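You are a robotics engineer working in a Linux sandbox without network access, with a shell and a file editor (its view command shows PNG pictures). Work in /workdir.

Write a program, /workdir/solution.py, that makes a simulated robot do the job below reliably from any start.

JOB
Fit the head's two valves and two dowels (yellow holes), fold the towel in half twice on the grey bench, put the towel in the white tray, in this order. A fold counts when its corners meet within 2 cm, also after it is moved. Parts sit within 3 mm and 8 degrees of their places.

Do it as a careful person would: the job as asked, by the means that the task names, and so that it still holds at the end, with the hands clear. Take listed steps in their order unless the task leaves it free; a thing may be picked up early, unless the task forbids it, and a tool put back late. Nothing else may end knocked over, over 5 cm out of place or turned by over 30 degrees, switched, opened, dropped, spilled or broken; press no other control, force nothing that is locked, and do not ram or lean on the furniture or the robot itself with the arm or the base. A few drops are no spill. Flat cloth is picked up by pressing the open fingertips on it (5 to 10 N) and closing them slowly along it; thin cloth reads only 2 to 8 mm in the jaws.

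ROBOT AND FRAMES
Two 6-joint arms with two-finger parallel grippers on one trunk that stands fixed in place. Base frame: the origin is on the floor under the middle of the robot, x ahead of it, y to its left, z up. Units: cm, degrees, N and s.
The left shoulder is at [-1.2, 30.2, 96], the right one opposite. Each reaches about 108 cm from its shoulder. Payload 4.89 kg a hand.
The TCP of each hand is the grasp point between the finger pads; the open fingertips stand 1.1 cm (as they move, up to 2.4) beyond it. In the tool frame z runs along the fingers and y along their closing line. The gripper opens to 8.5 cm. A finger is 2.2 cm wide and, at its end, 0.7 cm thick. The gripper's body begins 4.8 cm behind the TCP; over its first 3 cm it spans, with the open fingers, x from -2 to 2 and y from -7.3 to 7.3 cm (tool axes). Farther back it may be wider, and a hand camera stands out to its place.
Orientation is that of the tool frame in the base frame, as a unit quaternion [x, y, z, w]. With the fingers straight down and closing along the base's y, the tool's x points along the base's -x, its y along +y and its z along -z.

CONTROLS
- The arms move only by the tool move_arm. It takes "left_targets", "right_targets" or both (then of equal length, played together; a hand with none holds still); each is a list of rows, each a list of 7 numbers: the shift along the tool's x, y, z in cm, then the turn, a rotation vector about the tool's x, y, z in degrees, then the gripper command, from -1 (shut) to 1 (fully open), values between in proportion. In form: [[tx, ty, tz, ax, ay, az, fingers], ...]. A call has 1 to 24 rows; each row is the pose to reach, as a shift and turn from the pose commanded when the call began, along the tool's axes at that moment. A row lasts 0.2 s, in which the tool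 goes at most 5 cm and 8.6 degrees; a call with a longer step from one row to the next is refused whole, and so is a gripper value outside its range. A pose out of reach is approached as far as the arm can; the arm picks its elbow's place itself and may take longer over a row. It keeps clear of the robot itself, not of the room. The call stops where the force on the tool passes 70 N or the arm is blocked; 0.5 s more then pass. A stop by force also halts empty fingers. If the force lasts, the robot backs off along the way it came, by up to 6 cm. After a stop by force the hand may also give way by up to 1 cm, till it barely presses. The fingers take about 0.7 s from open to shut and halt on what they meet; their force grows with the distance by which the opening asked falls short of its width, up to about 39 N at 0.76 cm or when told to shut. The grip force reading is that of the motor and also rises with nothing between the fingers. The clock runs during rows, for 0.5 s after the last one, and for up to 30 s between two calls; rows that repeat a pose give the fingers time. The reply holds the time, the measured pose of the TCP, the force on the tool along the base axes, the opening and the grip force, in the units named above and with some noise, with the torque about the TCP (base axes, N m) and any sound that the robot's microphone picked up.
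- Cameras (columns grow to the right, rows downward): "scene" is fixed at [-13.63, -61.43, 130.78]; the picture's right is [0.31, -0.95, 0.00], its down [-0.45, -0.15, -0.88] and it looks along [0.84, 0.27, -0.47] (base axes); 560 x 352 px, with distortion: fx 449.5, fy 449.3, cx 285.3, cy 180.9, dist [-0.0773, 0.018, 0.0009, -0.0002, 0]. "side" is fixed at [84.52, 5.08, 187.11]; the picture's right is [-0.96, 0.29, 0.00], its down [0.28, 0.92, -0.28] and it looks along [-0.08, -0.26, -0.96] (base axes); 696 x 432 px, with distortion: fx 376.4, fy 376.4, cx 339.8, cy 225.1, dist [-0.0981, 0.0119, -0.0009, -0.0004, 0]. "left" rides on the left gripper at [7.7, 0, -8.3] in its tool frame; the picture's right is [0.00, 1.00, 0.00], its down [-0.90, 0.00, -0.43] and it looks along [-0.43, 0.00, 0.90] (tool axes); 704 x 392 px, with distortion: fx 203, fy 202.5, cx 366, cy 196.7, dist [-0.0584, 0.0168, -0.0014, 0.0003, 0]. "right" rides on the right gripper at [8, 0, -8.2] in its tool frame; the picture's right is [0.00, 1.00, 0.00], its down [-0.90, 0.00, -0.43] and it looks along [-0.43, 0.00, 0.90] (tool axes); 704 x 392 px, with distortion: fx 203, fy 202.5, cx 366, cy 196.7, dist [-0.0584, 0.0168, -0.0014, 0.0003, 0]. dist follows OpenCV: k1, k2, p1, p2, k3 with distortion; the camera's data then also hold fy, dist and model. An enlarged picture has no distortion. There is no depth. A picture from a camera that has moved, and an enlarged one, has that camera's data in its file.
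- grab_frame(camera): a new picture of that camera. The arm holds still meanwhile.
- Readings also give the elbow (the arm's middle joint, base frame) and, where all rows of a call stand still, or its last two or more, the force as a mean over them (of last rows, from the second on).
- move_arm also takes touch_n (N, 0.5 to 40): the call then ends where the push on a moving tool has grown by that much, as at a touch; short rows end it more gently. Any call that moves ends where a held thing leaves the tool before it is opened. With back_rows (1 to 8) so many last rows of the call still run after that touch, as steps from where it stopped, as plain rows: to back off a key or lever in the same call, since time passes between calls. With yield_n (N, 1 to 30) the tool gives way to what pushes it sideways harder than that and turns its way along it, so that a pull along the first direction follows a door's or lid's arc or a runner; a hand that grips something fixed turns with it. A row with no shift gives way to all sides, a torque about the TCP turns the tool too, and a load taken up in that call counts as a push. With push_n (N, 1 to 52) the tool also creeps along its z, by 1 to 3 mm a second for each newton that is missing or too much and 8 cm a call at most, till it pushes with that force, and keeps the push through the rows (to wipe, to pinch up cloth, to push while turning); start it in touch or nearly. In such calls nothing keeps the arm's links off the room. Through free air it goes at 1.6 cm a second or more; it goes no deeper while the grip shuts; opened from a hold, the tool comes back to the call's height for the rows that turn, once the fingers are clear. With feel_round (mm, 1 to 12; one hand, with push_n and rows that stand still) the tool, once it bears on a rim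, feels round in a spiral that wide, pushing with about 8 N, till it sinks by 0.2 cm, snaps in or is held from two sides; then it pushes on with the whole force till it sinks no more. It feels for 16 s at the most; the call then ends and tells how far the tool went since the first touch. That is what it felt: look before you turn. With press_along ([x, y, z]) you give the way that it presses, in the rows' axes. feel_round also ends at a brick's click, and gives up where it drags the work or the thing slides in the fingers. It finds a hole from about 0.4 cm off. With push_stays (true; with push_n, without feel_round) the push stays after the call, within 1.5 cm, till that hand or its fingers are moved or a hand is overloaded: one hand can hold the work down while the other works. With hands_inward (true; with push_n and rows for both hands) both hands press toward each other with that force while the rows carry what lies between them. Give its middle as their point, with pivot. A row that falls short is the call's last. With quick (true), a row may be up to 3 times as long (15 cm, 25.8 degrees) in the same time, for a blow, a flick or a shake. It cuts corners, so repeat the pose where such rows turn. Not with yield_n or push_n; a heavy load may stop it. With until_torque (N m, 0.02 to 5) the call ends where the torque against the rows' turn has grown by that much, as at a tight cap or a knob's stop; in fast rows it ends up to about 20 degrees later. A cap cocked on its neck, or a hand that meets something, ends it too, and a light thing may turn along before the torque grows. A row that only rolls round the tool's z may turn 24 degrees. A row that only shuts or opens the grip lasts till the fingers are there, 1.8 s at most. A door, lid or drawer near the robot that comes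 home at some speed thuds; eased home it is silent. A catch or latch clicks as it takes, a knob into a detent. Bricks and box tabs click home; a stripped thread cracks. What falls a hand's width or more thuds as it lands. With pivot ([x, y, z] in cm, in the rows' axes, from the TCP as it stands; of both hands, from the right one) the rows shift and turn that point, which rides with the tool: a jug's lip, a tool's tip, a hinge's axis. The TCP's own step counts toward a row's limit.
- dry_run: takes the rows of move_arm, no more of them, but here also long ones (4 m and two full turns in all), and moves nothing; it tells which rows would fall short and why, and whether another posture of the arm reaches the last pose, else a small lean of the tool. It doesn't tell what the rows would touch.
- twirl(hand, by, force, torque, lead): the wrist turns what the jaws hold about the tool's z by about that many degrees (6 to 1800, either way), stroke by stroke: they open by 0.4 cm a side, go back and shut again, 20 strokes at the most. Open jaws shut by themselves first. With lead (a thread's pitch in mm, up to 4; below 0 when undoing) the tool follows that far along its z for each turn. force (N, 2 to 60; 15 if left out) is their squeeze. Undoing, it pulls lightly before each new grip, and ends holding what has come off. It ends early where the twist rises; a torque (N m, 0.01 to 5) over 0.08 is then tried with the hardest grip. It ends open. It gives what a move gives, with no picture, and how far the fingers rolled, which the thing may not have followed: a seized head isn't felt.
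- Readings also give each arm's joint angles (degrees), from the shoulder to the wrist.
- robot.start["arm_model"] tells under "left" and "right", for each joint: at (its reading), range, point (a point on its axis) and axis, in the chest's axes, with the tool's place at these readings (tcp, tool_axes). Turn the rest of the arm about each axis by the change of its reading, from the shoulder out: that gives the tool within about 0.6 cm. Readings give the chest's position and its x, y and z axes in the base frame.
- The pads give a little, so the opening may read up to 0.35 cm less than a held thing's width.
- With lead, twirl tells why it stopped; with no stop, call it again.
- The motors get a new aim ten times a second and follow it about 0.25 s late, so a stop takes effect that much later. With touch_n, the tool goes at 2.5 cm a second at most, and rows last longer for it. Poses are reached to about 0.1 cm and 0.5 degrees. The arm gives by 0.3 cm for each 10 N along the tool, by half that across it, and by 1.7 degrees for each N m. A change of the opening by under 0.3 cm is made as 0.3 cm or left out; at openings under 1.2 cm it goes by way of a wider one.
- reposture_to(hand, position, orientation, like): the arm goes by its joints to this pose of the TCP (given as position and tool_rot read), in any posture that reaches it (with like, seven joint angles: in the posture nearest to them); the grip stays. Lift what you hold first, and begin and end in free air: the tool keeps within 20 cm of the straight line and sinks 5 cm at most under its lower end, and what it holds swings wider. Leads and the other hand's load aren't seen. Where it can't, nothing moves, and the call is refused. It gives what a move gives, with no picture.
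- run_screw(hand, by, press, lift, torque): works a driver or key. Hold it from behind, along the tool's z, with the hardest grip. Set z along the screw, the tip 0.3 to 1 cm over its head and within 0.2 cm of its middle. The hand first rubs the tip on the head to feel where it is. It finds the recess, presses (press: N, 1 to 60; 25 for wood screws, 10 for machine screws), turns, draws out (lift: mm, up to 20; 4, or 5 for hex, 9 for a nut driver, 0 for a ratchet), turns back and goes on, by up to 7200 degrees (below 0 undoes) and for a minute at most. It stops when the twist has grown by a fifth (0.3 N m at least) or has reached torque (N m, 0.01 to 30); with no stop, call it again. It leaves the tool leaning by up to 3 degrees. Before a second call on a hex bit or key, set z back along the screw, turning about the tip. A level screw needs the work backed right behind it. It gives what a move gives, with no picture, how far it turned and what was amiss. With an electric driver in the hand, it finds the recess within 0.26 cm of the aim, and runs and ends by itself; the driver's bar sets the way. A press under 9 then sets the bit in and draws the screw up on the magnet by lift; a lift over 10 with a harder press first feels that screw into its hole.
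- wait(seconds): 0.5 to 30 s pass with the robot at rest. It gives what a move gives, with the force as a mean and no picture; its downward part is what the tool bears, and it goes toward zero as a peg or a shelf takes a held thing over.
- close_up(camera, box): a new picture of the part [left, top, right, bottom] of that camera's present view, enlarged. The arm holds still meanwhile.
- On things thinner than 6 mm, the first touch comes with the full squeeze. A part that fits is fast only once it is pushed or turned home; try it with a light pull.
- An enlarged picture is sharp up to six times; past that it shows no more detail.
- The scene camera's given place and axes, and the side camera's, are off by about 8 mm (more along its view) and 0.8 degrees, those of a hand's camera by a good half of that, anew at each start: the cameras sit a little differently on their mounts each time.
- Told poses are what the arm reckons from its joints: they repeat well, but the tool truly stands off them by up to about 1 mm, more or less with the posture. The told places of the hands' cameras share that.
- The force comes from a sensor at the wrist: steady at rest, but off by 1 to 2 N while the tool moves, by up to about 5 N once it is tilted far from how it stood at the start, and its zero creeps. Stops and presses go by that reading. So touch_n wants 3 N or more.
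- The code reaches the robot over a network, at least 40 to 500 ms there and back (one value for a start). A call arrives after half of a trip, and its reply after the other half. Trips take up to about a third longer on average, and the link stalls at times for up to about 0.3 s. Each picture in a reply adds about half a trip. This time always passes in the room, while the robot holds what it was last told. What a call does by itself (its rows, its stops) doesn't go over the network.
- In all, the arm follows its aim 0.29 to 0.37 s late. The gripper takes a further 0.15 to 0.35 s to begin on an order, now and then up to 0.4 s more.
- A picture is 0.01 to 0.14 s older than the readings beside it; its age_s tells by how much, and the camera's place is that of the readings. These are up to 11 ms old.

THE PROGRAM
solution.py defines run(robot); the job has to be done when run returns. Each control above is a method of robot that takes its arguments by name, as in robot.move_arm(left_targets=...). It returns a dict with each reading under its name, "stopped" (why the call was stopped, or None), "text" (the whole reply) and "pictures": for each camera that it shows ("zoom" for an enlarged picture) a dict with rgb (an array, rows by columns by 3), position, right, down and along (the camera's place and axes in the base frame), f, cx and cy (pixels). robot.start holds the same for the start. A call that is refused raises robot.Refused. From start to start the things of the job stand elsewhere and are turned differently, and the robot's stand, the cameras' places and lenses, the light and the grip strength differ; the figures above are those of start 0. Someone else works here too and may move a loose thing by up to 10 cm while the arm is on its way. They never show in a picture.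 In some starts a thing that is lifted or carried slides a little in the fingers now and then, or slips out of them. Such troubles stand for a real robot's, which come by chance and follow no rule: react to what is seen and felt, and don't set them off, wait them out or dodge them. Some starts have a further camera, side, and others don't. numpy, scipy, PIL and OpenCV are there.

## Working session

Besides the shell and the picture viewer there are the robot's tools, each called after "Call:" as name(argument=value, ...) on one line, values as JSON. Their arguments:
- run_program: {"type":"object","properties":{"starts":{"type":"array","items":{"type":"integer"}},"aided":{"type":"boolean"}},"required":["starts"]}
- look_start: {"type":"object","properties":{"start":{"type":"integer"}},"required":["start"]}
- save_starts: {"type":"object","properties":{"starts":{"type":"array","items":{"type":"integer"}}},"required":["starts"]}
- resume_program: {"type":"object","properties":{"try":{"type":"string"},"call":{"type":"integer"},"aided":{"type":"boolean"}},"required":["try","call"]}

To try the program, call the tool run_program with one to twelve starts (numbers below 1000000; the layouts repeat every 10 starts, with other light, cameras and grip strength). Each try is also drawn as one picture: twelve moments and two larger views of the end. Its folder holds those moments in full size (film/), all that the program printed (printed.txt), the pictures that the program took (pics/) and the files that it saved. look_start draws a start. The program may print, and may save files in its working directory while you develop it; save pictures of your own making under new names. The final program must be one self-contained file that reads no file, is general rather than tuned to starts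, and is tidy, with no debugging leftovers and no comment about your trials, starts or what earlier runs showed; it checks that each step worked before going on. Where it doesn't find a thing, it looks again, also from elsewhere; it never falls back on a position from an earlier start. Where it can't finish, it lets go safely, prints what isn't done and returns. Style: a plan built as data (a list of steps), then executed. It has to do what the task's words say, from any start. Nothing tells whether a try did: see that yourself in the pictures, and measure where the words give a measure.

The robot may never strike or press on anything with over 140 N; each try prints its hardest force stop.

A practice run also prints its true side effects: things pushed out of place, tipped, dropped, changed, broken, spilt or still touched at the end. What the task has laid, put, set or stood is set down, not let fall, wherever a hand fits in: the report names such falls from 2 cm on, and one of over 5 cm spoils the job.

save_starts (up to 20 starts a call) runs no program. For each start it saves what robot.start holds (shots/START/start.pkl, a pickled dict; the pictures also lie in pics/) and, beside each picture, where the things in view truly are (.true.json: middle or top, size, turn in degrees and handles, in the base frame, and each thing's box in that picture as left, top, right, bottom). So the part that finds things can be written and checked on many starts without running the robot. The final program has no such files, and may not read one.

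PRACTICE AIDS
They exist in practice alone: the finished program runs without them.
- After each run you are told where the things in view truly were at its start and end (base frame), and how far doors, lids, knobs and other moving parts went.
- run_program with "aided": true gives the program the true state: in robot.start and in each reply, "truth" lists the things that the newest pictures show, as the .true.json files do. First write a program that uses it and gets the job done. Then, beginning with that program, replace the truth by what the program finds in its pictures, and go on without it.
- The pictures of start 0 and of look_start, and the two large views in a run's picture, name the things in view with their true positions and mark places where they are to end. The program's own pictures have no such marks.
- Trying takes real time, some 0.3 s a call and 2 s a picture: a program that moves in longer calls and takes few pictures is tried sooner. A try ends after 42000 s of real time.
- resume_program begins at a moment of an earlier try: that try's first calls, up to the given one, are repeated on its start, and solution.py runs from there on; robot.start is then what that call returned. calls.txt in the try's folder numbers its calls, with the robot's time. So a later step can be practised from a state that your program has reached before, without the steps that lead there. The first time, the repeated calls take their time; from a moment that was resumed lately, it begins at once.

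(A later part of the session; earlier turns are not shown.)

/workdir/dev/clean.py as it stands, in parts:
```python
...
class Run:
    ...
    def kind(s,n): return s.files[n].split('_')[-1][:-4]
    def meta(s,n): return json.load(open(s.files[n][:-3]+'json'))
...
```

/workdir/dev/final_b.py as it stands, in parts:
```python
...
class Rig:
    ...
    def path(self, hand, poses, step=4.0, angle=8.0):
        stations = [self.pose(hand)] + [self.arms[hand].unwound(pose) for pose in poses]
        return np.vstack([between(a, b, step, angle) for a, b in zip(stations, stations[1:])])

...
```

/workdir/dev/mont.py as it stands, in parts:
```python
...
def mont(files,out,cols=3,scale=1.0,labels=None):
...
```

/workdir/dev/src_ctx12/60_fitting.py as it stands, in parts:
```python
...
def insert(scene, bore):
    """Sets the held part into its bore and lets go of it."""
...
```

Call:
run_program(starts=[212,213,214,215,216,217,218,219,220,221])

```text
start 212: the program ran to its end; ended at 927 s after 453 calls; force stops 0; side effects: none; picture: runs/106_start212/film.png
truly, at the start (base frame, cm): scraped cylinder head middle [67.6, -44.4, 78.0], turned 116.0 degrees; big lapped valve middle [80.9, -67.0, 73.8], turned -42.0 degrees; small lapped valve middle [57.9, -70.1, 73.4], turned 103.0 degrees; dowel sleeve middle [69.0, -61.5, 77.6], turned -89.0 degrees; dowel sleeve middle [69.1, -64.9, 77.6], turned -89.0 degrees; towel middle [80.0, -12.6, 75.0], its own corners [[78.7, -17.0, 73.1], [86.2, -21.5, 74.8], [89.7, -5.8, 73.1], [68.3, 0.0, 73.1]], 33% lying open; grey bench top [83.4, -28.8, 73.0], turned -90.0 degrees; white tray top [95.7, -53.8, 73.4], turned -90.0 degrees
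truly, at the end (base frame, cm): scraped cylinder head middle [67.6, -44.6, 78.0], turned 117.0 degrees; big lapped valve middle [67.4, -44.2, 77.8], turned -120.0 degrees; small lapped valve middle [70.2, -42.9, 77.7], turned 117.0 degrees; dowel sleeve middle [70.9, -39.7, 83.2], turned -134.0 degrees; dowel sleeve middle [66.6, -47.7, 83.2], turned 141.0 degrees; towel middle [95.4, -54.4, 73.8], its own corners [[102.4, -44.4, 74.0], [102.3, -44.7, 73.5], [103.1, -44.9, 73.9], [102.7, -44.5, 73.9]], 26% lying open; grey bench top [83.4, -28.8, 73.0], turned -90.0 degrees; white tray top [95.7, -53.8, 73.4], turned -90.0 degrees; valve block middle [73.8, -63.1, 75.2], turned -89.0 degrees

start 213: the program ran to its end; ended at 1150 s after 494 calls; force stops 0; side effects: none; picture: runs/106_start213/film.png
truly, at the start (base frame, cm): scraped cylinder head middle [72.7, -37.9, 78.0], turned -70.0 degrees; big lapped valve middle [72.6, -72.2, 73.8], turned -55.0 degrees; small lapped valve middle [71.4, -58.5, 73.7], turned 133.0 degrees; dowel sleeve middle [61.5, -53.4, 77.6], turned -90.0 degrees; dowel sleeve middle [61.5, -56.8, 77.6], turned -90.0 degrees; towel middle [77.8, -14.3, 74.7], its own corners [[75.9, -19.8, 73.1], [87.4, -20.1, 76.1], [87.9, -2.1, 73.5], [63.0, -10.3, 73.1]], 34% lying open; grey bench top [83.5, -28.8, 73.0], turned -90.0 degrees; white tray top [95.7, -53.8, 73.4], turned -90.0 degrees; valve block middle [66.3, -55.1, 75.2], turned -90.0 degrees
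truly, at the end (base frame, cm): scraped cylinder head middle [72.5, -37.8, 78.0], turned -70.0 degrees; big lapped valve middle [72.6, -38.3, 77.8], turned 118.0 degrees; small lapped valve middle [69.7, -39.2, 77.7], turned 46.0 degrees; dowel sleeve middle [68.6, -42.4, 83.2], turned -151.0 degrees; dowel sleeve middle [73.9, -35.0, 83.2], turned -80.0 degrees; towel middle [95.1, -54.1, 73.7], its own corners [[101.7, -43.6, 74.2], [102.5, -44.6, 73.5], [102.2, -44.7, 73.7], [102.8, -44.2, 73.8]], 26% lying open; grey bench top [83.5, -28.8, 73.0], turned -90.0 degrees; white tray top [95.7, -53.8, 73.4], turned -90.0 degrees; valve block middle [66.3, -55.1, 75.2], turned -90.0 degrees
spread the towel: the fingers missed the towel

start 214: the program ran to its end; ended at 1594 s after 669 calls; force stops 0; side effects: none; picture: runs/106_start214/film.png
truly, at the start (base frame, cm): scraped cylinder head middle [68.7, -32.7, 78.0], turned 25.0 degrees; big lapped valve middle [78.5, -69.7, 73.8], turned 129.0 degrees; small lapped valve middle [70.9, -66.8, 73.7], turned -114.0 degrees; dowel sleeve middle [66.5, -54.1, 77.6], turned -72.0 degrees; dowel sleeve middle [67.5, -57.3, 77.6], turned -72.0 degrees; towel middle [80.1, -4.1, 75.0], its own corners [[80.7, -8.8, 73.1], [91.7, -9.0, 76.1], [86.3, 2.3, 73.1], [65.4, 0.1, 73.1]], 32% lying open; grey bench top [83.4, -28.8, 73.0], turned -90.0 degrees; white tray top [96.7, -55.9, 73.4], turned -91.0 degrees; valve block middle [71.6, -54.3, 75.2], turned -72.0 degrees
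truly, at the end (base frame, cm): scraped cylinder head middle [68.8, -32.7, 78.0], turned 24.0 degrees; big lapped valve middle [69.4, -32.6, 77.8], turned 179.0 degrees; small lapped valve middle [70.4, -35.4, 77.7], turned -134.0 degrees; dowel sleeve middle [73.6, -36.2, 83.2], turned -11.0 degrees; dowel sleeve middle [65.8, -31.6, 83.2], turned 50.0 degrees; towel middle [96.1, -56.5, 73.8], its own corners [[103.5, -46.7, 73.9], [103.9, -47.6, 73.5], [104.4, -47.5, 73.7], [104.0, -46.9, 73.8]], 27% lying open; grey bench top [83.4, -28.8, 73.0], turned -90.0 degrees; white tray top [96.7, -55.9, 73.4], turned -91.0 degrees; valve block middle [71.6, -54.3, 75.2], turned -72.0 degrees
set the first valve into its guide: the small valve is not in the fingers
spread the towel: the towel's near edge does not lie flat
spread the towel: the towel's near edge does not lie flat
spread the towel: the towel's near edge does not lie flat
spread the towel: the towel's near edge does not lie flat
fold the towel in half: the towel's lower edge does not lie where it should
fold the towel in half: the towel has to be laid out anew

start 215: the program ran to its end; ended at 1834 s after 802 calls; force stops 0; side effects: none; picture: runs/106_start215/film.png
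truly, at the start (base frame, cm): scraped cylinder head middle [75.7, -48.3, 78.0], turned -90.0 degrees; big lapped valve middle [60.9, -47.3, 73.8], turned -162.0 degrees; small lapped valve middle [92.4, -68.5, 73.7], turned -175.0 degrees; dowel sleeve middle [64.6, -63.1, 77.6], turned -101.0 degrees; dowel sleeve middle [63.9, -66.5, 77.6], turned -101.0 degrees; towel middle [83.0, -3.6, 74.7], its own corners [[80.9, -6.7, 73.1], [88.9, -13.1, 75.4], [98.5, -2.0, 73.2], [74.7, 9.6, 73.1]], 31% lying open; grey bench top [83.4, -28.8, 73.0], turned -90.0 degrees; white tray top [95.9, -47.5, 73.4], turned -90.0 degrees; valve block middle [69.0, -65.7, 75.2], turned -101.0 degrees
truly, at the end (base frame, cm): scraped cylinder head middle [75.3, -48.2, 78.0], turned -90.0 degrees; big lapped valve middle [75.3, -48.8, 77.7], turned 71.0 degrees; small lapped valve middle [72.3, -48.6, 77.7], turned -41.0 degrees; dowel sleeve middle [70.1, -51.2, 83.2], turned 130.0 degrees; dowel sleeve middle [77.6, -46.0, 83.2], turned -164.0 degrees; towel middle [95.6, -48.0, 73.8], its own corners [[102.9, -38.2, 73.5], [102.1, -38.1, 74.2], [103.0, -38.2, 74.1], [103.1, -38.2, 73.9]], 27% lying open; grey bench top [83.4, -28.8, 73.0], turned -90.0 degrees; white tray top [95.9, -47.5, 73.4], turned -90.0 degrees; valve block middle [69.0, -65.7, 75.2], turned -101.0 degrees
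spread the towel: the towel lay too far back for the hands
fold the towel in half again: the towel's corners do not meet
fold the towel in half again: the towel has to be laid out anew
fold the towel in half: the towel has to be laid out anew
spread the towel: the towel does not lie open
spread the towel: the towel does not lie open
spread the towel: the towel does not lie open
spread the towel: the towel's near edge does not lie flat
spread the towel: the towel lay too far back for the hands
spread the towel: the towel's near edge does not lie flat
spread the towel: the towel's near edge does not lie flat
spread the towel: the towel's near edge does not lie flat

start 216: the program ran to its end; ended at 1076 s after 510 calls; force stops 0; side effects: none; picture: runs/106_start216/film.png
truly, at the start (base frame, cm): scraped cylinder head middle [70.4, -42.0, 78.0], turned -14.0 degrees; big lapped valve middle [76.3, -59.1, 73.8], turned -70.0 degrees; small lapped valve middle [62.7, -59.8, 73.7], turned 86.0 degrees; dowel sleeve middle [68.7, -65.1, 77.6], turned -93.0 degrees; dowel sleeve middle [68.5, -68.5, 77.6], turned -93.0 degrees; towel middle [76.1, -12.8, 74.9], its own corners [[75.7, -16.2, 73.1], [83.9, -20.7, 75.8], [84.2, -5.9, 73.1], [63.2, -5.2, 73.1]], 29% lying open; grey bench top [83.4, -28.8, 73.0], turned -90.0 degrees; white tray top [94.6, -52.8, 73.4], turned -91.0 degrees
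truly, at the end (base frame, cm): scraped cylinder head middle [70.4, -41.7, 78.0], turned -16.0 degrees; big lapped valve middle [71.0, -41.9, 77.8], turned 111.0 degrees; small lapped valve middle [70.0, -44.8, 77.7], turned -35.0 degrees; dowel sleeve middle [71.9, -47.5, 83.2], turned -165.0 degrees; dowel sleeve middle [68.9, -39.0, 83.2], turned -94.0 degrees; towel middle [94.1, -53.1, 73.8], its own corners [[101.1, -43.2, 74.0], [100.9, -43.5, 73.5], [101.8, -43.5, 73.8], [101.6, -43.3, 73.9]], 27% lying open; grey bench top [83.4, -28.8, 73.0], turned -90.0 degrees; white tray top [94.6, -52.8, 73.4], turned -91.0 degrees; valve block middle [73.4, -67.1, 75.2], turned -93.0 degrees
spread the towel: the towel's near edge does not lie flat
spread the towel: the towel's near edge does not lie flat

start 217: the program ran to its end; ended at 1190 s after 561 calls; force stops 0; side effects: none; picture: runs/106_start217/film.png
truly, at the start (base frame, cm): scraped cylinder head middle [69.0, -36.9, 78.0], turned 57.0 degrees; big lapped valve middle [82.4, -61.4, 73.8], turned 4.0 degrees; small lapped valve middle [69.1, -55.0, 73.7], turned -34.0 degrees; dowel sleeve middle [64.0, -64.8, 77.6], turned -79.0 degrees; dowel sleeve middle [64.6, -68.1, 77.6], turned -79.0 degrees; towel middle [85.4, -5.6, 74.7], its own corners [[84.4, -10.0, 73.1], [90.6, -15.5, 75.3], [91.8, -2.9, 73.4], [73.1, 5.1, 73.1]], 33% lying open; grey bench top [83.4, -28.8, 73.0], turned -90.0 degrees; white tray top [97.1, -55.2, 73.4], turned -90.0 degrees; valve block middle [69.0, -65.6, 75.2], turned -79.0 degrees
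truly, at the end (base frame, cm): scraped cylinder head middle [73.5, -37.7, 78.0], turned 58.0 degrees; big lapped valve middle [73.8, -37.3, 77.7], turned -74.0 degrees; small lapped valve middle [76.3, -39.0, 77.7], turned 32.0 degrees; dowel sleeve middle [79.5, -38.0, 83.2], turned 112.0 degrees; dowel sleeve middle [70.3, -38.4, 83.2], turned -116.0 degrees; towel middle [96.8, -56.0, 73.8], its own corners [[103.2, -45.7, 74.0], [104.1, -46.4, 73.5], [104.2, -46.3, 73.7], [103.8, -45.7, 73.9]], 26% lying open; grey bench top [83.4, -28.8, 73.0], turned -90.0 degrees; white tray top [97.1, -55.2, 73.4], turned -90.0 degrees; valve block middle [69.0, -65.6, 75.2], turned -79.0 degrees
spread the towel: the towel's near edge does not lie flat
spread the towel: the towel's near edge does not lie flat

start 218: the program ran to its end; ended at 1145 s after 506 calls; force stops 0; side effects: none; picture: runs/106_start218/film.png
truly, at the start (base frame, cm): scraped cylinder head middle [71.2, -43.4, 78.0], turned -162.0 degrees; big lapped valve middle [63.7, -71.4, 73.8], turned 120.0 degrees; small lapped valve middle [57.3, -61.9, 73.3], turned 70.0 degrees; dowel sleeve middle [71.7, -60.0, 77.6], turned -95.0 degrees; dowel sleeve middle [71.4, -63.4, 77.6], turned -95.0 degrees; towel middle [72.9, -8.4, 74.8], its own corners [[71.3, -12.4, 73.1], [81.4, -16.8, 75.7], [85.6, -1.4, 73.1], [61.6, 1.9, 73.1]], 33% lying open; grey bench top [83.4, -28.8, 73.0], turned -90.0 degrees; white tray top [96.8, -51.6, 73.4], turned -92.0 degrees
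truly, at the end (base frame, cm): scraped cylinder head middle [71.5, -42.1, 78.0], turned -167.0 degrees; big lapped valve middle [70.9, -42.2, 77.7], turned 2.0 degrees; small lapped valve middle [70.4, -39.2, 77.7], turned -43.0 degrees; dowel sleeve middle [67.4, -37.7, 83.2], turned -108.0 degrees; towel middle [96.2, -50.9, 73.8], its own corners [[103.7, -41.5, 73.9], [103.3, -41.3, 73.5], [104.5, -41.6, 73.6], [103.9, -41.7, 73.9]], 27% lying open; grey bench top [83.4, -28.8, 73.0], turned -90.0 degrees; white tray top [96.8, -51.6, 73.4], turned -92.0 degrees; valve block middle [76.3, -62.2, 75.2], turned -95.0 degrees
set the first valve into its guide: the small valve did not find its bore

start 219: the program ran to its end; ended at 937 s after 437 calls; force stops 0; side effects: none; picture: runs/106_start219/film.png
truly, at the start (base frame, cm): scraped cylinder head middle [68.0, -43.0, 78.0], turned 64.0 degrees; big lapped valve middle [67.8, -70.5, 73.8], turned -82.0 degrees; small lapped valve middle [78.0, -64.7, 73.7], turned 173.0 degrees; dowel sleeve middle [64.4, -61.2, 77.6], turned -82.0 degrees; dowel sleeve middle [64.8, -64.6, 77.6], turned -82.0 degrees; towel middle [79.3, -6.9, 74.7], its own corners [[78.3, -9.4, 73.1], [84.6, -16.0, 75.9], [92.5, -3.9, 73.1], [70.6, 5.3, 73.1]], 31% lying open; grey bench top [83.5, -28.8, 73.0], turned -90.0 degrees; white tray top [96.1, -48.6, 73.4], turned -89.0 degrees
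truly, at the end (base frame, cm): scraped cylinder head middle [68.1, -42.9, 78.0], turned 64.0 degrees; big lapped valve middle [68.4, -42.5, 77.8], turned -87.0 degrees; small lapped valve middle [71.0, -44.0, 77.7], turned 36.0 degrees; dowel sleeve middle [65.0, -44.0, 83.2], turned 172.0 degrees; dowel sleeve middle [74.0, -42.6, 83.2], turned 106.0 degrees; towel middle [95.2, -48.9, 73.8], its own corners [[102.0, -38.7, 74.1], [102.0, -39.2, 73.5], [102.8, -39.2, 73.7], [102.4, -39.1, 74.0]], 25% lying open; grey bench top [83.5, -28.8, 73.0], turned -90.0 degrees; white tray top [96.1, -48.6, 73.4], turned -89.0 degrees; valve block middle [69.3, -62.3, 75.2], turned -82.0 degrees

start 220: the program ran to its end; ended at 894 s after 404 calls; force stops 0; side effects: none; picture: runs/106_start220/film.png
truly, at the start (base frame, cm): scraped cylinder head middle [69.5, -38.2, 78.0], turned -144.0 degrees; big lapped valve middle [66.7, -69.8, 73.8], turned 112.0 degrees; small lapped valve middle [75.7, -69.7, 73.7], turned 166.0 degrees; dowel sleeve middle [63.4, -57.9, 77.6], turned -94.0 degrees; dowel sleeve middle [63.1, -61.3, 77.6], turned -94.0 degrees; towel middle [84.3, -5.0, 74.8], its own corners [[82.3, -8.0, 73.1], [85.6, -15.5, 75.6], [96.4, -8.4, 73.1], [78.0, 8.6, 73.1]], 30% lying open; grey bench top [83.4, -28.8, 73.0], turned -90.0 degrees; white tray top [96.5, -58.4, 73.4], turned -89.0 degrees; valve block middle [68.0, -59.9, 75.2], turned -94.0 degrees
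truly, at the end (base frame, cm): scraped cylinder head middle [69.6, -38.1, 78.0], turned -144.0 degrees; big lapped valve middle [69.2, -38.5, 77.7], turned 10.0 degrees; small lapped valve middle [67.5, -35.9, 77.7], turned -152.0 degrees; dowel sleeve middle [72.8, -38.6, 83.2], turned -112.0 degrees; dowel sleeve middle [64.1, -35.8, 83.2], turned -52.0 degrees; towel middle [95.8, -59.1, 73.8], its own corners [[102.4, -49.1, 74.0], [102.8, -49.4, 73.5], [103.2, -49.2, 73.6], [103.1, -49.2, 73.9]], 26% lying open; grey bench top [83.4, -28.8, 73.0], turned -90.0 degrees; white tray top [96.5, -58.4, 73.4], turned -89.0 degrees; valve block middle [68.0, -59.9, 75.2], turned -94.0 degrees

start 221: the program ran to its end; ended at 1054 s after 502 calls; force stops 0; side effects: none; picture: runs/106_start221/film.png
truly, at the start (base frame, cm): scraped cylinder head middle [69.0, -43.2, 78.0], turned 30.0 degrees; big lapped valve middle [77.9, -66.5, 73.8], turned 117.0 degrees; small lapped valve middle [64.7, -70.2, 73.7], turned 1.0 degrees; dowel sleeve middle [63.5, -61.9, 77.6], turned -124.0 degrees; dowel sleeve middle [61.6, -64.7, 77.6], turned -124.0 degrees; towel middle [80.6, -11.6, 74.8], its own corners [[75.5, -13.7, 73.1], [86.4, -21.8, 76.5], [88.4, -14.0, 73.1], [75.3, 2.6, 73.1]], 31% lying open; grey bench top [83.5, -28.8, 73.0], turned -90.0 degrees; white tray top [96.6, -51.7, 73.4], turned -88.0 degrees
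truly, at the end (base frame, cm): scraped cylinder head middle [69.3, -42.2, 78.0], turned 27.0 degrees; big lapped valve middle [69.8, -42.0, 77.8], turned -50.0 degrees; small lapped valve middle [71.0, -44.8, 77.7], turned -35.0 degrees; dowel sleeve middle [66.3, -41.3, 83.2], turned -94.0 degrees; dowel sleeve middle [74.3, -45.5, 83.2], turned -113.0 degrees; towel middle [96.5, -52.4, 73.8], its own corners [[103.3, -42.2, 74.2], [103.9, -43.0, 73.5], [103.7, -43.1, 73.7], [104.2, -42.4, 73.8]], 26% lying open; grey bench top [83.5, -28.8, 73.0], turned -90.0 degrees; white tray top [96.6, -51.7, 73.4], turned -88.0 degrees; valve block middle [68.6, -63.9, 75.2], turned -124.0 degrees
set the first valve into its guide: the hand has no room at the small valve
set the second valve into its guide: the right hand did not arrive (stopped in row 4 (right hand): the held thing left the tool; the commanded pose is now the measured one)
```

```bash
cd /workdir && python3 - <<'E'
import numpy as np,cv2,glob
C={212:[[102.4,-44.4,74.0],[102.3,-44.7,73.5],[103.1,-44.9,73.9],[102.7,-44.5,73.9]],
213:[[101.7,-43.6,74.2],[102.5,-44.6,73.5],[102.2,-44.7,73.7],[102.8,-44.2,73.8]],
214:[[103.5,-46.7,73.9],[103.9,-47.6,73.5],[104.4,-47.5,73.7],[104.0,-46.9,73.8]],
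215:[[102.9,-38.2,73.5],[102.1,-38.1,74.2],[103.0,-38.2,74.1],[103.1,-38.2,73.9]],
216:[[101.1,-43.2,74.0],[100.9,-43.5,73.5],[101.8,-43.5,73.8],[101.6,-43.3,73.9]],
217:[[103.2,-45.7,74.0],[104.1,-46.4,73.5],[104.2,-46.3,73.7],[103.8,-45.7,73.9]],
218:[[103.7,-41.5,73.9],[103.3,-41.3,73.5],[104.5,-41.6,73.6],[103.9,-41.7,73.9]],
219:[[102.0,-38.7,74.1],[102.0,-39.2,73.5],[102.8,-39.2,73.7],[102.4,-39.1,74.0]],
220:[[102.4,-49.1,74.0],[102.8,-49.4,73.5],[103.2,-49.2,73.6],[103.1,-49.2,73.9]],
221:[[103.3,-42.2,74.2],[103.9,-43.0,73.5],[103.7,-43.1,73.7],[104.2,-42.4,73.8]]}
for k,c in C.items():
    c=np.array(c); print(k,round(np.linalg.norm(c[:,None]-c,axis=2).max(),2),end='; ')
print(sorted(glob.glob('runs/106_start218/film/*'))[-3:], cv2.imread('runs/106_start218/film.png').shape)
E
```

```text
212 0.92; 213 1.46; 214 1.22; 215 1.07; 216 0.95; 217 1.24; 218 1.24; 219 1.02; 220 0.9; 221 1.22; ['runs/106_start218/film/09_924s.png', 'runs/106_start218/film/10_1029s.png', 'runs/106_start218/film/11_1145s.png'] (1000, 1280, 3)
```

View /workdir/runs/106_start218/film.png

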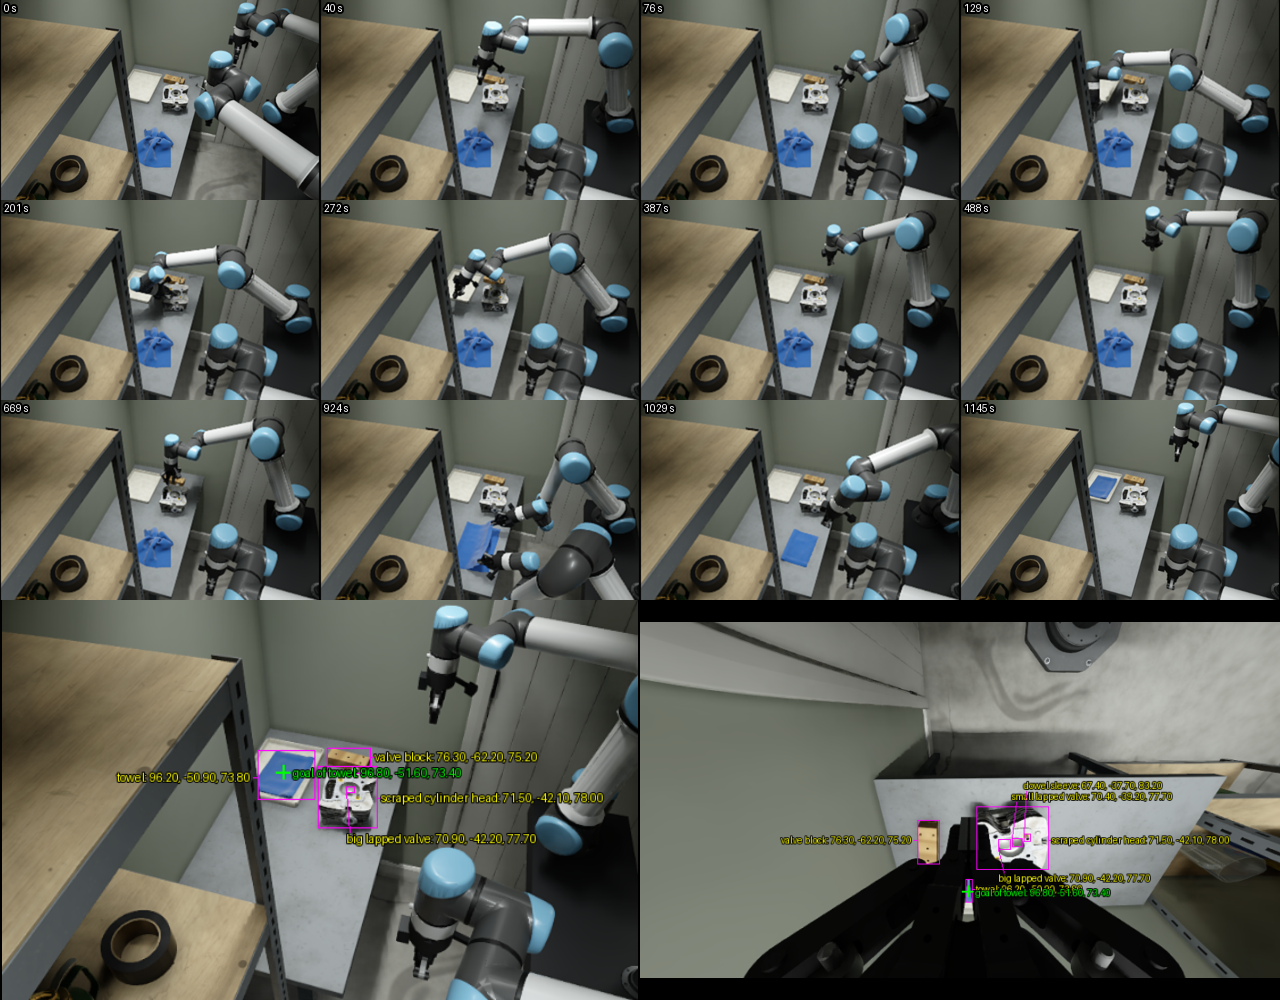

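```bash
cd /workdir && cat > dev/heads.py <<'E'
import sys; sys.path.insert(0,'/workdir/dev')
from clean import *
ims=[];lab=[]
for d in sorted(glob.glob(f'/workdir/runs/{sys.argv[1]}*')):
    r=Run(os.path.basename(d))
    for n in r.ns[::-1]:
        if r.kind(n)=='zoom' and r.meta(n)['f']>700:
            i=cv2.imread(r.files[n]); ims.append(cv2.resize(i,(250,250))); lab.append(f'{d[-3:]} {n}'); break
mont(ims,'/tmp/m.png',5,1.0,lab)
E
python3 dev/heads.py 106; cat src/60_fitting.py | grep -n "^def "
```

```text
9:def width_at(part, hold):
15:def jaw_for(part, hold):
19:def stands(part):
23:def hold_pose(part, hold):
44:def holds_for(part):
67:def best_hold(rig, part):
84:def bringing(pose, held, goal, spin):
91:def propped(views, part):
103:def measured(views, guess, kinds):
126:def single_out(scene, guesses, kinds):
142:def check_held(scene):
165:def footprint(box):
169:def helpful_shift(scene, part):
184:def slide_block(scene, shift):
203:def pick(scene, part, views, kinds):
243:def let_go(scene, away):
257:def free_place(scene):
280:def lay_aside(scene):
291:def upright_over(scene, bore, spin=0.0):
298:def lookout_for(scene, bore, rise):
317:def approach(scene, bore, rise):
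331:def find_bore(rig, pose, depth, push):
349:def insert(scene, bore):
368:def draw_head_aside(scene, wish):
386:def take(scene, kinds):
407:def set_valve(scene):
412:def set_dowel(scene):
418:def shows_seated(scene, bore):
433:def straighten(scene, bore):
448:def press_home(scene):
476:def back_off(scene):
```

View /tmp/m.png

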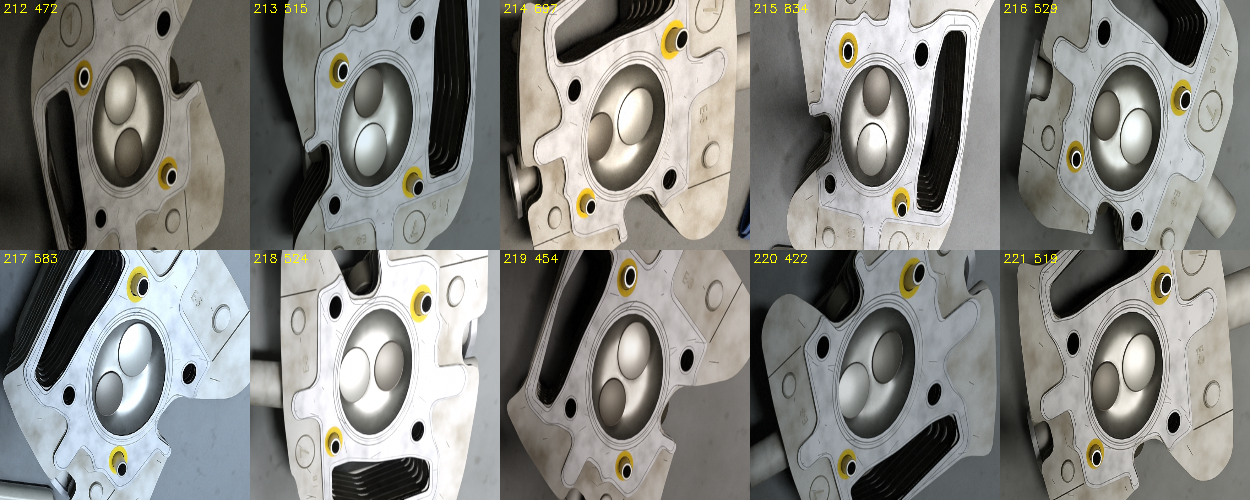

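```bash
cd /workdir && cmp solution.py dev/final_b.py && grep -n "#" solution.py | cut -c1-150; grep -nEi "note\(|HOOK|truth|tw\(|open\(|debug|trial|pickle|imwrite|print\(" solution.py | cut -c1-140; sed -n 1,22p solution.py
```

```text
16:# ---------------------------------------------------------------- geometry
116:# ---------------------------------------------------------------- arms and clearance
260:# ---------------------------------------------------------------- pictures
334:# ---------------------------------------------------------------- the robot
592:# ---------------------------------------------------------------- finding the head
717:# ---------------------------------------------------------------- finding the block and the tray
795:# ---------------------------------------------------------------- finding valves and dowels
976:# ---------------------------------------------------------------- the scene
1114:# ---------------------------------------------------------------- fitting valves and dowels
1581:# ---------------------------------------------------------------- finding the towel
1699:# ---------------------------------------------------------------- handling cloth
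1942:# ---------------------------------------------------------------- folding the towel
1949:# By the number of folds: the length of the edge to take next, the towel's depth behind that edge,
1950:# how far behind it the fingers press to slide the towel, how far it then juts over the bench,
1951:# and how far from the bench's front edge the opposite one should come to lie when it is trailed.
1956:# The first fold's upper layer is laid this far to the right, since it goes the longer way round the second fold.
2298:# ---------------------------------------------------------------- putting the towel away
2382:# ---------------------------------------------------------------- the plan
1274:def footprint(box):
1283:        foot = footprint(block) + shift
1470:    rim = np.vstack([footprint(box) for box in head.boxes().values()])
2405:        print(f"{name}: {setback}")
2441:        print("not done:", step.name)
"""Fits two valves and two dowels into a cylinder head, folds a towel twice and lays it in a tray.

Units are cm, degrees and N. A pose is [x, y, z, lean_x, lean_y, yaw]: the place of the shut
fingertips, how far the fingers point from straight down toward +x and +y, and their roll.
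"""
import functools
import itertools
from collections import namedtuple

import cv2
import numpy as np
from scipy import ndimage
from scipy.optimize import least_squares, minimize
from scipy.spatial.transform import Rotation

# ---------------------------------------------------------------- geometry

LEFT, RIGHT = "left", "right"
UP = np.array([0.0, 0.0, 1.0])
FINGERS_DOWN = np.diag([-1.0, 1.0, -1.0])
CUBE = np.array(list(itertools.product((-1.0, 1.0), repeat=3)))
TIP = 2.4
```

Call:
run_program(starts=[222,223,224,225,226,227,228,229,230,231,232,233])

```text
start 222: the program ran to its end; ended at 1024 s after 497 calls; force stops 0; side effects: none; picture: runs/107_start222/film.png
truly, at the start (base frame, cm): scraped cylinder head middle [67.6, -44.4, 78.0], turned 116.0 degrees; big lapped valve middle [80.9, -67.0, 73.8], turned -42.0 degrees; small lapped valve middle [57.9, -70.1, 73.4], turned 103.0 degrees; dowel sleeve middle [69.0, -61.5, 77.6], turned -89.0 degrees; dowel sleeve middle [69.1, -64.9, 77.6], turned -89.0 degrees; towel middle [80.0, -12.6, 75.0], its own corners [[78.7, -17.0, 73.1], [86.2, -21.5, 74.8], [89.7, -5.8, 73.1], [68.3, 0.0, 73.1]], 33% lying open; grey bench top [83.4, -28.8, 73.0], turned -90.0 degrees; white tray top [95.7, -53.8, 73.4], turned -90.0 degrees; valve block middle [73.8, -63.1, 75.2], turned -89.0 degrees
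truly, at the end (base frame, cm): scraped cylinder head middle [67.6, -44.5, 78.0], turned 117.0 degrees; big lapped valve middle [67.4, -44.1, 77.8], turned -123.0 degrees; small lapped valve middle [70.1, -42.8, 77.7], turned -99.0 degrees; dowel sleeve middle [66.6, -47.6, 83.2], turned -178.0 degrees; dowel sleeve middle [70.8, -39.5, 83.2], turned -146.0 degrees; towel middle [95.4, -54.2, 73.8], its own corners [[102.6, -44.3, 74.1], [102.7, -44.8, 73.5], [103.2, -44.9, 74.1], [102.9, -44.6, 74.1]], 26% lying open; grey bench top [83.4, -28.8, 73.0], turned -90.0 degrees; white tray top [95.7, -53.8, 73.4], turned -90.0 degrees; valve block middle [73.8, -63.1, 75.2], turned -89.0 degrees
set the first valve into its guide: the right hand did not arrive (stopped in row 8 (right hand): the held thing left the tool; the commanded pose is now the measured one)

start 223: the program ran to its end; ended at 912 s after 445 calls; force stops 0; side effects: none; picture: runs/107_start223/film.png
truly, at the start (base frame, cm): scraped cylinder head middle [72.7, -37.9, 78.0], turned -70.0 degrees; big lapped valve middle [72.6, -72.2, 73.8], turned -55.0 degrees; small lapped valve middle [71.4, -58.5, 73.7], turned 133.0 degrees; dowel sleeve middle [61.5, -53.4, 77.6], turned -90.0 degrees; dowel sleeve middle [61.5, -56.8, 77.6], turned -90.0 degrees; towel middle [77.8, -14.3, 74.7], its own corners [[75.9, -19.8, 73.1], [87.4, -20.1, 76.1], [87.9, -2.1, 73.5], [63.0, -10.3, 73.1]], 34% lying open; grey bench top [83.4, -28.8, 73.0], turned -90.0 degrees; white tray top [95.7, -53.8, 73.4], turned -90.0 degrees; valve block middle [66.3, -55.1, 75.2], turned -90.0 degrees
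truly, at the end (base frame, cm): scraped cylinder head middle [72.7, -37.8, 78.0], turned -69.0 degrees; big lapped valve middle [72.9, -38.3, 77.8], turned 113.0 degrees; small lapped valve middle [70.0, -39.2, 77.7], turned 65.0 degrees; dowel sleeve middle [68.9, -42.4, 83.2], turned -151.0 degrees; dowel sleeve middle [74.0, -34.9, 83.2], turned -90.0 degrees; towel middle [95.1, -54.1, 73.8], its own corners [[101.4, -43.8, 74.3], [102.2, -44.2, 73.5], [101.7, -44.4, 73.7], [102.5, -44.1, 74.0]], 26% lying open; grey bench top [83.4, -28.8, 73.0], turned -90.0 degrees; white tray top [95.7, -53.8, 73.4], turned -90.0 degrees; valve block middle [66.3, -55.1, 75.2], turned -90.0 degrees

start 224: the program ran to its end; ended at 1017 s after 445 calls; force stops 0; side effects: none; picture: runs/107_start224/film.png
truly, at the start (base frame, cm): scraped cylinder head middle [68.7, -32.7, 78.0], turned 25.0 degrees; big lapped valve middle [78.5, -69.7, 73.8], turned 129.0 degrees; small lapped valve middle [70.9, -66.8, 73.7], turned -114.0 degrees; dowel sleeve middle [66.5, -54.1, 77.6], turned -72.0 degrees; dowel sleeve middle [67.5, -57.3, 77.6], turned -72.0 degrees; towel middle [80.1, -4.1, 75.0], its own corners [[80.7, -8.8, 73.1], [91.7, -9.0, 76.1], [86.3, 2.3, 73.1], [65.4, 0.1, 73.1]], 32% lying open; grey bench top [83.4, -28.8, 73.0], turned -90.0 degrees; white tray top [96.7, -55.9, 73.4], turned -91.0 degrees; valve block middle [71.6, -54.3, 75.2], turned -72.0 degrees
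truly, at the end (base frame, cm): scraped cylinder head middle [68.6, -32.6, 78.0], turned 24.0 degrees; big lapped valve middle [69.1, -32.4, 77.8], turned -101.0 degrees; small lapped valve middle [70.2, -35.3, 77.7], turned -40.0 degrees; dowel sleeve middle [73.4, -36.1, 83.2], turned -7.0 degrees; dowel sleeve middle [65.6, -31.5, 83.2], turned 56.0 degrees; towel middle [96.4, -55.4, 73.8], its own corners [[104.7, -46.1, 73.8], [103.9, -46.0, 73.7], [104.3, -46.1, 73.5], [103.7, -45.8, 74.0]], 26% lying open; grey bench top [83.4, -28.8, 73.0], turned -90.0 degrees; white tray top [96.7, -55.9, 73.4], turned -91.0 degrees; valve block middle [71.6, -54.2, 75.2], turned -72.0 degrees
spread the towel: the towel's near edge does not lie flat

start 225: the program ran to its end; ended at 981 s after 445 calls; force stops 0; side effects: none; picture: runs/107_start225/film.png
truly, at the start (base frame, cm): scraped cylinder head middle [75.7, -48.3, 78.0], turned -90.0 degrees; big lapped valve middle [60.9, -47.3, 73.8], turned -162.0 degrees; small lapped valve middle [92.4, -68.5, 73.7], turned -175.0 degrees; dowel sleeve middle [64.6, -63.1, 77.6], turned -101.0 degrees; dowel sleeve middle [63.9, -66.5, 77.6], turned -101.0 degrees; towel middle [83.0, -3.6, 74.7], its own corners [[80.9, -6.7, 73.1], [88.9, -13.1, 75.4], [98.5, -2.0, 73.2], [74.7, 9.6, 73.1]], 31% lying open; grey bench top [83.4, -28.8, 73.0], turned -90.0 degrees; white tray top [95.9, -47.5, 73.4], turned -90.0 degrees
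truly, at the end (base frame, cm): scraped cylinder head middle [75.6, -48.3, 78.0], turned -89.0 degrees; big lapped valve middle [75.6, -48.9, 77.8], turned 38.0 degrees; small lapped valve middle [72.6, -48.7, 77.7], turned -33.0 degrees; dowel sleeve middle [70.5, -51.4, 83.2], turned 131.0 degrees; dowel sleeve middle [77.8, -46.1, 83.2], turned -167.0 degrees; towel middle [95.4, -47.5, 73.8], its own corners [[102.4, -37.6, 73.9], [102.7, -37.6, 73.7], [102.7, -37.5, 73.5], [101.7, -37.2, 74.0]], 27% lying open; grey bench top [83.4, -28.8, 73.0], turned -90.0 degrees; white tray top [95.9, -47.5, 73.4], turned -90.0 degrees; valve block middle [69.0, -65.7, 75.2], turned -101.0 degrees
spread the towel: the towel's near edge does not lie flat

start 226: the program ran to its end; ended at 1177 s after 552 calls; force stops 0; side effects: none; picture: runs/107_start226/film.png
truly, at the start (base frame, cm): scraped cylinder head middle [70.4, -42.0, 78.0], turned -14.0 degrees; big lapped valve middle [76.3, -59.1, 73.8], turned -70.0 degrees; small lapped valve middle [62.7, -59.8, 73.7], turned 86.0 degrees; dowel sleeve middle [68.7, -65.1, 77.6], turned -93.0 degrees; dowel sleeve middle [68.5, -68.5, 77.6], turned -93.0 degrees; towel middle [76.1, -12.8, 74.9], its own corners [[75.7, -16.2, 73.1], [83.9, -20.7, 75.8], [84.2, -5.9, 73.1], [63.2, -5.2, 73.1]], 29% lying open; grey bench top [83.4, -28.8, 73.0], turned -90.0 degrees; white tray top [94.6, -52.8, 73.4], turned -91.0 degrees
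truly, at the end (base frame, cm): scraped cylinder head middle [70.3, -42.0, 78.0], turned -13.0 degrees; big lapped valve middle [70.9, -42.1, 77.8], turned 142.0 degrees; small lapped valve middle [69.9, -45.0, 77.7], turned -79.0 degrees; dowel sleeve middle [72.0, -47.7, 83.2], turned -153.0 degrees; dowel sleeve middle [68.6, -39.2, 83.2], turned -103.0 degrees; towel middle [93.8, -53.6, 73.8], its own corners [[100.7, -43.4, 73.8], [100.9, -43.6, 73.7], [100.7, -43.7, 73.5], [100.1, -43.7, 74.0]], 27% lying open; grey bench top [83.4, -28.8, 73.0], turned -90.0 degrees; white tray top [94.6, -52.8, 73.4], turned -91.0 degrees; valve block middle [73.4, -67.1, 75.2], turned -93.0 degrees
spread the towel: the towel's near edge does not lie flat
spread the towel: the towel's near edge does not lie flat
spread the towel: the towel's near edge does not lie flat

start 227: the program ran to its end; ended at 1286 s after 558 calls; force stops 0; side effects: none; picture: runs/107_start227/film.png
truly, at the start (base frame, cm): scraped cylinder head middle [69.0, -36.9, 78.0], turned 57.0 degrees; big lapped valve middle [82.4, -61.4, 73.8], turned 4.0 degrees; small lapped valve middle [69.1, -55.0, 73.7], turned -34.0 degrees; dowel sleeve middle [64.0, -64.8, 77.6], turned -79.0 degrees; dowel sleeve middle [64.6, -68.1, 77.6], turned -79.0 degrees; towel middle [85.4, -5.6, 74.7], its own corners [[84.4, -10.0, 73.1], [90.6, -15.5, 75.3], [91.8, -2.9, 73.4], [73.1, 5.1, 73.1]], 33% lying open; grey bench top [83.4, -28.8, 73.0], turned -90.0 degrees; white tray top [97.1, -55.2, 73.4], turned -90.0 degrees
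truly, at the end (base frame, cm): scraped cylinder head middle [69.0, -37.0, 78.0], turned 55.0 degrees; big lapped valve middle [69.3, -36.6, 77.8], turned -125.0 degrees; small lapped valve middle [71.7, -38.5, 77.7], turned 31.0 degrees; dowel sleeve middle [65.8, -37.6, 83.2], turned -116.0 degrees; towel middle [96.2, -55.1, 73.8], its own corners [[102.9, -45.1, 73.9], [102.2, -44.9, 73.5], [103.8, -45.2, 73.5], [103.4, -45.0, 73.7]], 27% lying open; grey bench top [83.4, -28.8, 73.0], turned -90.0 degrees; white tray top [97.1, -55.2, 73.4], turned -90.0 degrees; valve block middle [69.0, -65.6, 75.2], turned -79.0 degrees
spread the towel: the towel's near edge does not lie flat
spread the towel: the towel's near edge does not lie flat

start 228: the program ran to its end; ended at 883 s after 437 calls; force stops 0; side effects: none; picture: runs/107_start228/film.png
truly, at the start (base frame, cm): scraped cylinder head middle [71.2, -43.4, 78.0], turned -162.0 degrees; big lapped valve middle [63.7, -71.4, 73.8], turned 120.0 degrees; small lapped valve middle [57.3, -61.9, 73.3], turned 70.0 degrees; dowel sleeve middle [71.7, -60.0, 77.6], turned -95.0 degrees; dowel sleeve middle [71.4, -63.4, 77.6], turned -95.0 degrees; towel middle [72.9, -8.4, 74.8], its own corners [[71.3, -12.4, 73.1], [81.4, -16.8, 75.7], [85.6, -1.4, 73.1], [61.6, 1.9, 73.1]], 33% lying open; grey bench top [83.4, -28.8, 73.0], turned -90.0 degrees; white tray top [96.8, -51.6, 73.4], turned -92.0 degrees
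truly, at the end (base frame, cm): scraped cylinder head middle [71.5, -42.4, 78.0], turned -164.0 degrees; big lapped valve middle [71.0, -42.5, 77.8], turned -5.0 degrees; small lapped valve middle [70.3, -39.5, 77.7], turned -86.0 degrees; dowel sleeve middle [67.2, -38.2, 83.2], turned -66.0 degrees; towel middle [96.6, -52.0, 73.8], its own corners [[104.1, -42.2, 74.0], [103.9, -42.6, 73.5], [105.0, -42.8, 73.6], [104.1, -42.6, 73.9]], 26% lying open; grey bench top [83.4, -28.8, 73.0], turned -90.0 degrees; white tray top [96.8, -51.6, 73.4], turned -92.0 degrees; valve block middle [76.3, -62.2, 75.2], turned -95.0 degrees

start 229: the program ran to its end; ended at 1009 s after 481 calls; force stops 0; side effects: none; picture: runs/107_start229/film.png
truly, at the start (base frame, cm): scraped cylinder head middle [68.0, -43.0, 78.0], turned 64.0 degrees; big lapped valve middle [67.8, -70.5, 73.8], turned -82.0 degrees; small lapped valve middle [78.0, -64.7, 73.7], turned 173.0 degrees; dowel sleeve middle [64.4, -61.2, 77.6], turned -82.0 degrees; dowel sleeve middle [64.8, -64.6, 77.6], turned -82.0 degrees; towel middle [79.3, -6.9, 74.7], its own corners [[78.3, -9.4, 73.1], [84.6, -16.0, 75.9], [92.5, -3.9, 73.1], [70.6, 5.3, 73.1]], 31% lying open; grey bench top [83.4, -28.8, 73.0], turned -90.0 degrees; white tray top [96.1, -48.6, 73.4], turned -89.0 degrees; valve block middle [69.3, -62.3, 75.2], turned -82.0 degrees
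truly, at the end (base frame, cm): scraped cylinder head middle [67.6, -41.2, 78.0], turned 60.0 degrees; big lapped valve middle [67.9, -40.8, 77.7], turned -49.0 degrees; small lapped valve middle [70.5, -42.4, 77.7], turned 38.0 degrees; dowel sleeve middle [73.6, -41.2, 83.2], turned -94.0 degrees; dowel sleeve middle [64.5, -42.1, 83.2], turned 36.0 degrees; towel middle [95.8, -48.2, 73.8], its own corners [[103.0, -38.1, 74.0], [103.0, -38.4, 73.5], [103.3, -38.5, 73.7], [103.3, -38.5, 73.9]], 26% lying open; grey bench top [83.4, -28.8, 73.0], turned -90.0 degrees; white tray top [96.1, -48.6, 73.4], turned -89.0 degrees; valve block middle [69.3, -62.3, 75.2], turned -82.0 degrees
set the second valve into its guide: the big valve did not find its bore

start 230: the program ran to its end; ended at 1284 s after 520 calls; force stops 0; side effects: none; picture: runs/107_start230/film.png
truly, at the start (base frame, cm): scraped cylinder head middle [69.5, -38.2, 78.0], turned -144.0 degrees; big lapped valve middle [66.7, -69.8, 73.8], turned 112.0 degrees; small lapped valve middle [75.7, -69.7, 73.7], turned 166.0 degrees; dowel sleeve middle [63.4, -57.9, 77.6], turned -94.0 degrees; dowel sleeve middle [63.1, -61.3, 77.6], turned -94.0 degrees; towel middle [84.3, -5.0, 74.8], its own corners [[82.3, -8.0, 73.1], [85.6, -15.5, 75.6], [96.4, -8.4, 73.1], [78.0, 8.6, 73.1]], 30% lying open; grey bench top [83.4, -28.8, 73.0], turned -90.0 degrees; white tray top [96.5, -58.4, 73.4], turned -89.0 degrees; valve block middle [68.0, -59.9, 75.2], turned -94.0 degrees
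truly, at the end (base frame, cm): scraped cylinder head middle [72.0, -37.2, 78.0], turned -145.0 degrees; big lapped valve middle [71.5, -37.5, 77.7], turned 16.0 degrees; small lapped valve middle [75.6, -34.4, 76.4], turned -49.0 degrees; dowel sleeve middle [63.4, -57.9, 77.6], turned -94.0 degrees; dowel sleeve middle [63.1, -61.3, 77.6], turned -94.0 degrees; towel middle [84.3, -5.0, 74.8], its own corners [[82.3, -8.0, 73.1], [85.6, -15.5, 75.6], [96.4, -8.4, 73.1], [78.0, 8.6, 73.1]], 30% lying open; grey bench top [83.4, -28.8, 73.0], turned -90.0 degrees; white tray top [96.5, -58.4, 73.4], turned -89.0 degrees; valve block middle [68.0, -59.9, 75.2], turned -94.0 degrees
set the first valve into its guide: the small valve did not find its bore
set the first valve into its guide: the right hand did not arrive (stopped in row 17 (right hand): the held thing left the tool; the commanded pose is now the measured one)
set the second valve into its guide: no part is where one seemed to be
set the second valve into its guide: no part is where one seemed to be
set the second valve into its guide: no part is where one seemed to be
set the second valve into its guide: no part is where one seemed to be
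set the second valve into its guide: no part is where one seemed to be
set the second valve into its guide: the hand has no room at the small valve
set the second valve into its guide: no part is where one seemed to be
set the second valve into its guide: the hand has no room at the small valve
set the second valve into its guide: no part is where one seemed to be
not done: set the second valve into its guide
not done: press the second valve home
not done: set the first dowel into its hole
not done: press the first dowel home
not done: set the second dowel into its hole
not done: press the second dowel home
not done: make room for the towel
not done: spread the towel
not done: fold the towel in half
not done: fold the towel in half again
not done: put the towel in the tray

start 231: the program ran to its end; ended at 949 s after 472 calls; force stops 0; side effects: none; picture: runs/107_start231/film.png
truly, at the start (base frame, cm): scraped cylinder head middle [69.0, -43.2, 78.0], turned 30.0 degrees; big lapped valve middle [77.9, -66.5, 73.8], turned 117.0 degrees; small lapped valve middle [64.7, -70.2, 73.7], turned 1.0 degrees; dowel sleeve middle [63.5, -61.9, 77.6], turned -124.0 degrees; dowel sleeve middle [61.6, -64.7, 77.6], turned -124.0 degrees; towel middle [80.6, -11.6, 74.8], its own corners [[75.5, -13.7, 73.1], [86.4, -21.8, 76.5], [88.4, -14.0, 73.1], [75.3, 2.6, 73.1]], 31% lying open; grey bench top [83.4, -28.8, 73.0], turned -90.0 degrees; white tray top [96.6, -51.7, 73.4], turned -88.0 degrees
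truly, at the end (base frame, cm): scraped cylinder head middle [69.2, -42.8, 78.0], turned 29.0 degrees; big lapped valve middle [69.8, -42.6, 77.8], turned -63.0 degrees; small lapped valve middle [71.0, -45.3, 77.7], turned -102.0 degrees; dowel sleeve middle [66.1, -41.9, 83.2], turned -64.0 degrees; towel middle [95.8, -52.2, 73.8], its own corners [[101.7, -41.5, 74.3], [102.1, -42.0, 73.5], [101.9, -42.2, 73.7], [102.4, -42.0, 73.9]], 26% lying open; grey bench top [83.4, -28.8, 73.0], turned -90.0 degrees; white tray top [96.6, -51.7, 73.4], turned -88.0 degrees; valve block middle [68.7, -63.9, 75.2], turned -125.0 degrees
set the second valve into its guide: the hand has no room at the small valve

start 232: the program ran to its end; ended at 1049 s after 470 calls; force stops 0; side effects: none; picture: runs/107_start232/film.png
truly, at the start (base frame, cm): scraped cylinder head middle [67.6, -44.4, 78.0], turned 116.0 degrees; big lapped valve middle [80.9, -67.0, 73.8], turned -42.0 degrees; small lapped valve middle [57.9, -70.1, 73.4], turned 103.0 degrees; dowel sleeve middle [69.0, -61.5, 77.6], turned -89.0 degrees; dowel sleeve middle [69.1, -64.9, 77.6], turned -89.0 degrees; towel middle [80.0, -12.6, 75.0], its own corners [[78.7, -17.0, 73.1], [86.2, -21.5, 74.8], [89.7, -5.8, 73.1], [68.3, 0.0, 73.1]], 33% lying open; grey bench top [83.4, -28.8, 73.0], turned -90.0 degrees; white tray top [95.7, -53.8, 73.4], turned -90.0 degrees; valve block middle [73.8, -63.1, 75.2], turned -89.0 degrees
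truly, at the end (base frame, cm): scraped cylinder head middle [67.6, -44.6, 78.0], turned 117.0 degrees; big lapped valve middle [67.4, -44.1, 77.8], turned 174.0 degrees; small lapped valve middle [70.2, -42.9, 77.7], turned 84.0 degrees; dowel sleeve middle [70.9, -39.6, 83.2], turned -132.0 degrees; towel middle [95.2, -54.1, 73.8], its own corners [[102.2, -44.2, 74.1], [102.4, -44.6, 73.5], [102.9, -44.7, 74.0], [102.5, -44.4, 74.0]], 26% lying open; grey bench top [83.4, -28.8, 73.0], turned -90.0 degrees; white tray top [95.7, -53.8, 73.4], turned -90.0 degrees; valve block middle [73.8, -63.1, 75.2], turned -89.0 degrees
set the second valve into its guide: the big valve is not in the fingers

start 233: the program ran to its end; ended at 912 s after 443 calls; force stops 0; side effects: none; picture: runs/107_start233/film.png
truly, at the start (base frame, cm): scraped cylinder head middle [72.7, -37.9, 78.0], turned -70.0 degrees; big lapped valve middle [72.6, -72.2, 73.8], turned -55.0 degrees; small lapped valve middle [71.4, -58.5, 73.7], turned 133.0 degrees; dowel sleeve middle [61.5, -53.4, 77.6], turned -90.0 degrees; dowel sleeve middle [61.5, -56.8, 77.6], turned -90.0 degrees; towel middle [77.8, -14.3, 74.7], its own corners [[75.9, -19.8, 73.1], [87.4, -20.1, 76.1], [87.9, -2.1, 73.5], [63.0, -10.3, 73.1]], 34% lying open; grey bench top [83.4, -28.8, 73.0], turned -90.0 degrees; white tray top [95.7, -53.8, 73.4], turned -90.0 degrees; valve block middle [66.3, -55.1, 75.2], turned -90.0 degrees
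truly, at the end (base frame, cm): scraped cylinder head middle [72.8, -38.0, 78.0], turned -69.0 degrees; big lapped valve middle [73.0, -38.5, 77.7], turned 93.0 degrees; small lapped valve middle [70.1, -39.4, 77.7], turned 49.0 degrees; dowel sleeve middle [69.0, -42.6, 83.2], turned 158.0 degrees; dowel sleeve middle [74.1, -35.0, 83.2], turned -90.0 degrees; towel middle [95.1, -54.4, 73.8], its own corners [[101.0, -43.7, 74.0], [101.9, -44.5, 73.5], [101.9, -44.4, 73.8], [101.7, -44.0, 74.0]], 26% lying open; grey bench top [83.4, -28.8, 73.0], turned -90.0 degrees; white tray top [95.7, -53.8, 73.4], turned -90.0 degrees; valve block middle [66.3, -55.1, 75.2], turned -90.0 degrees
```

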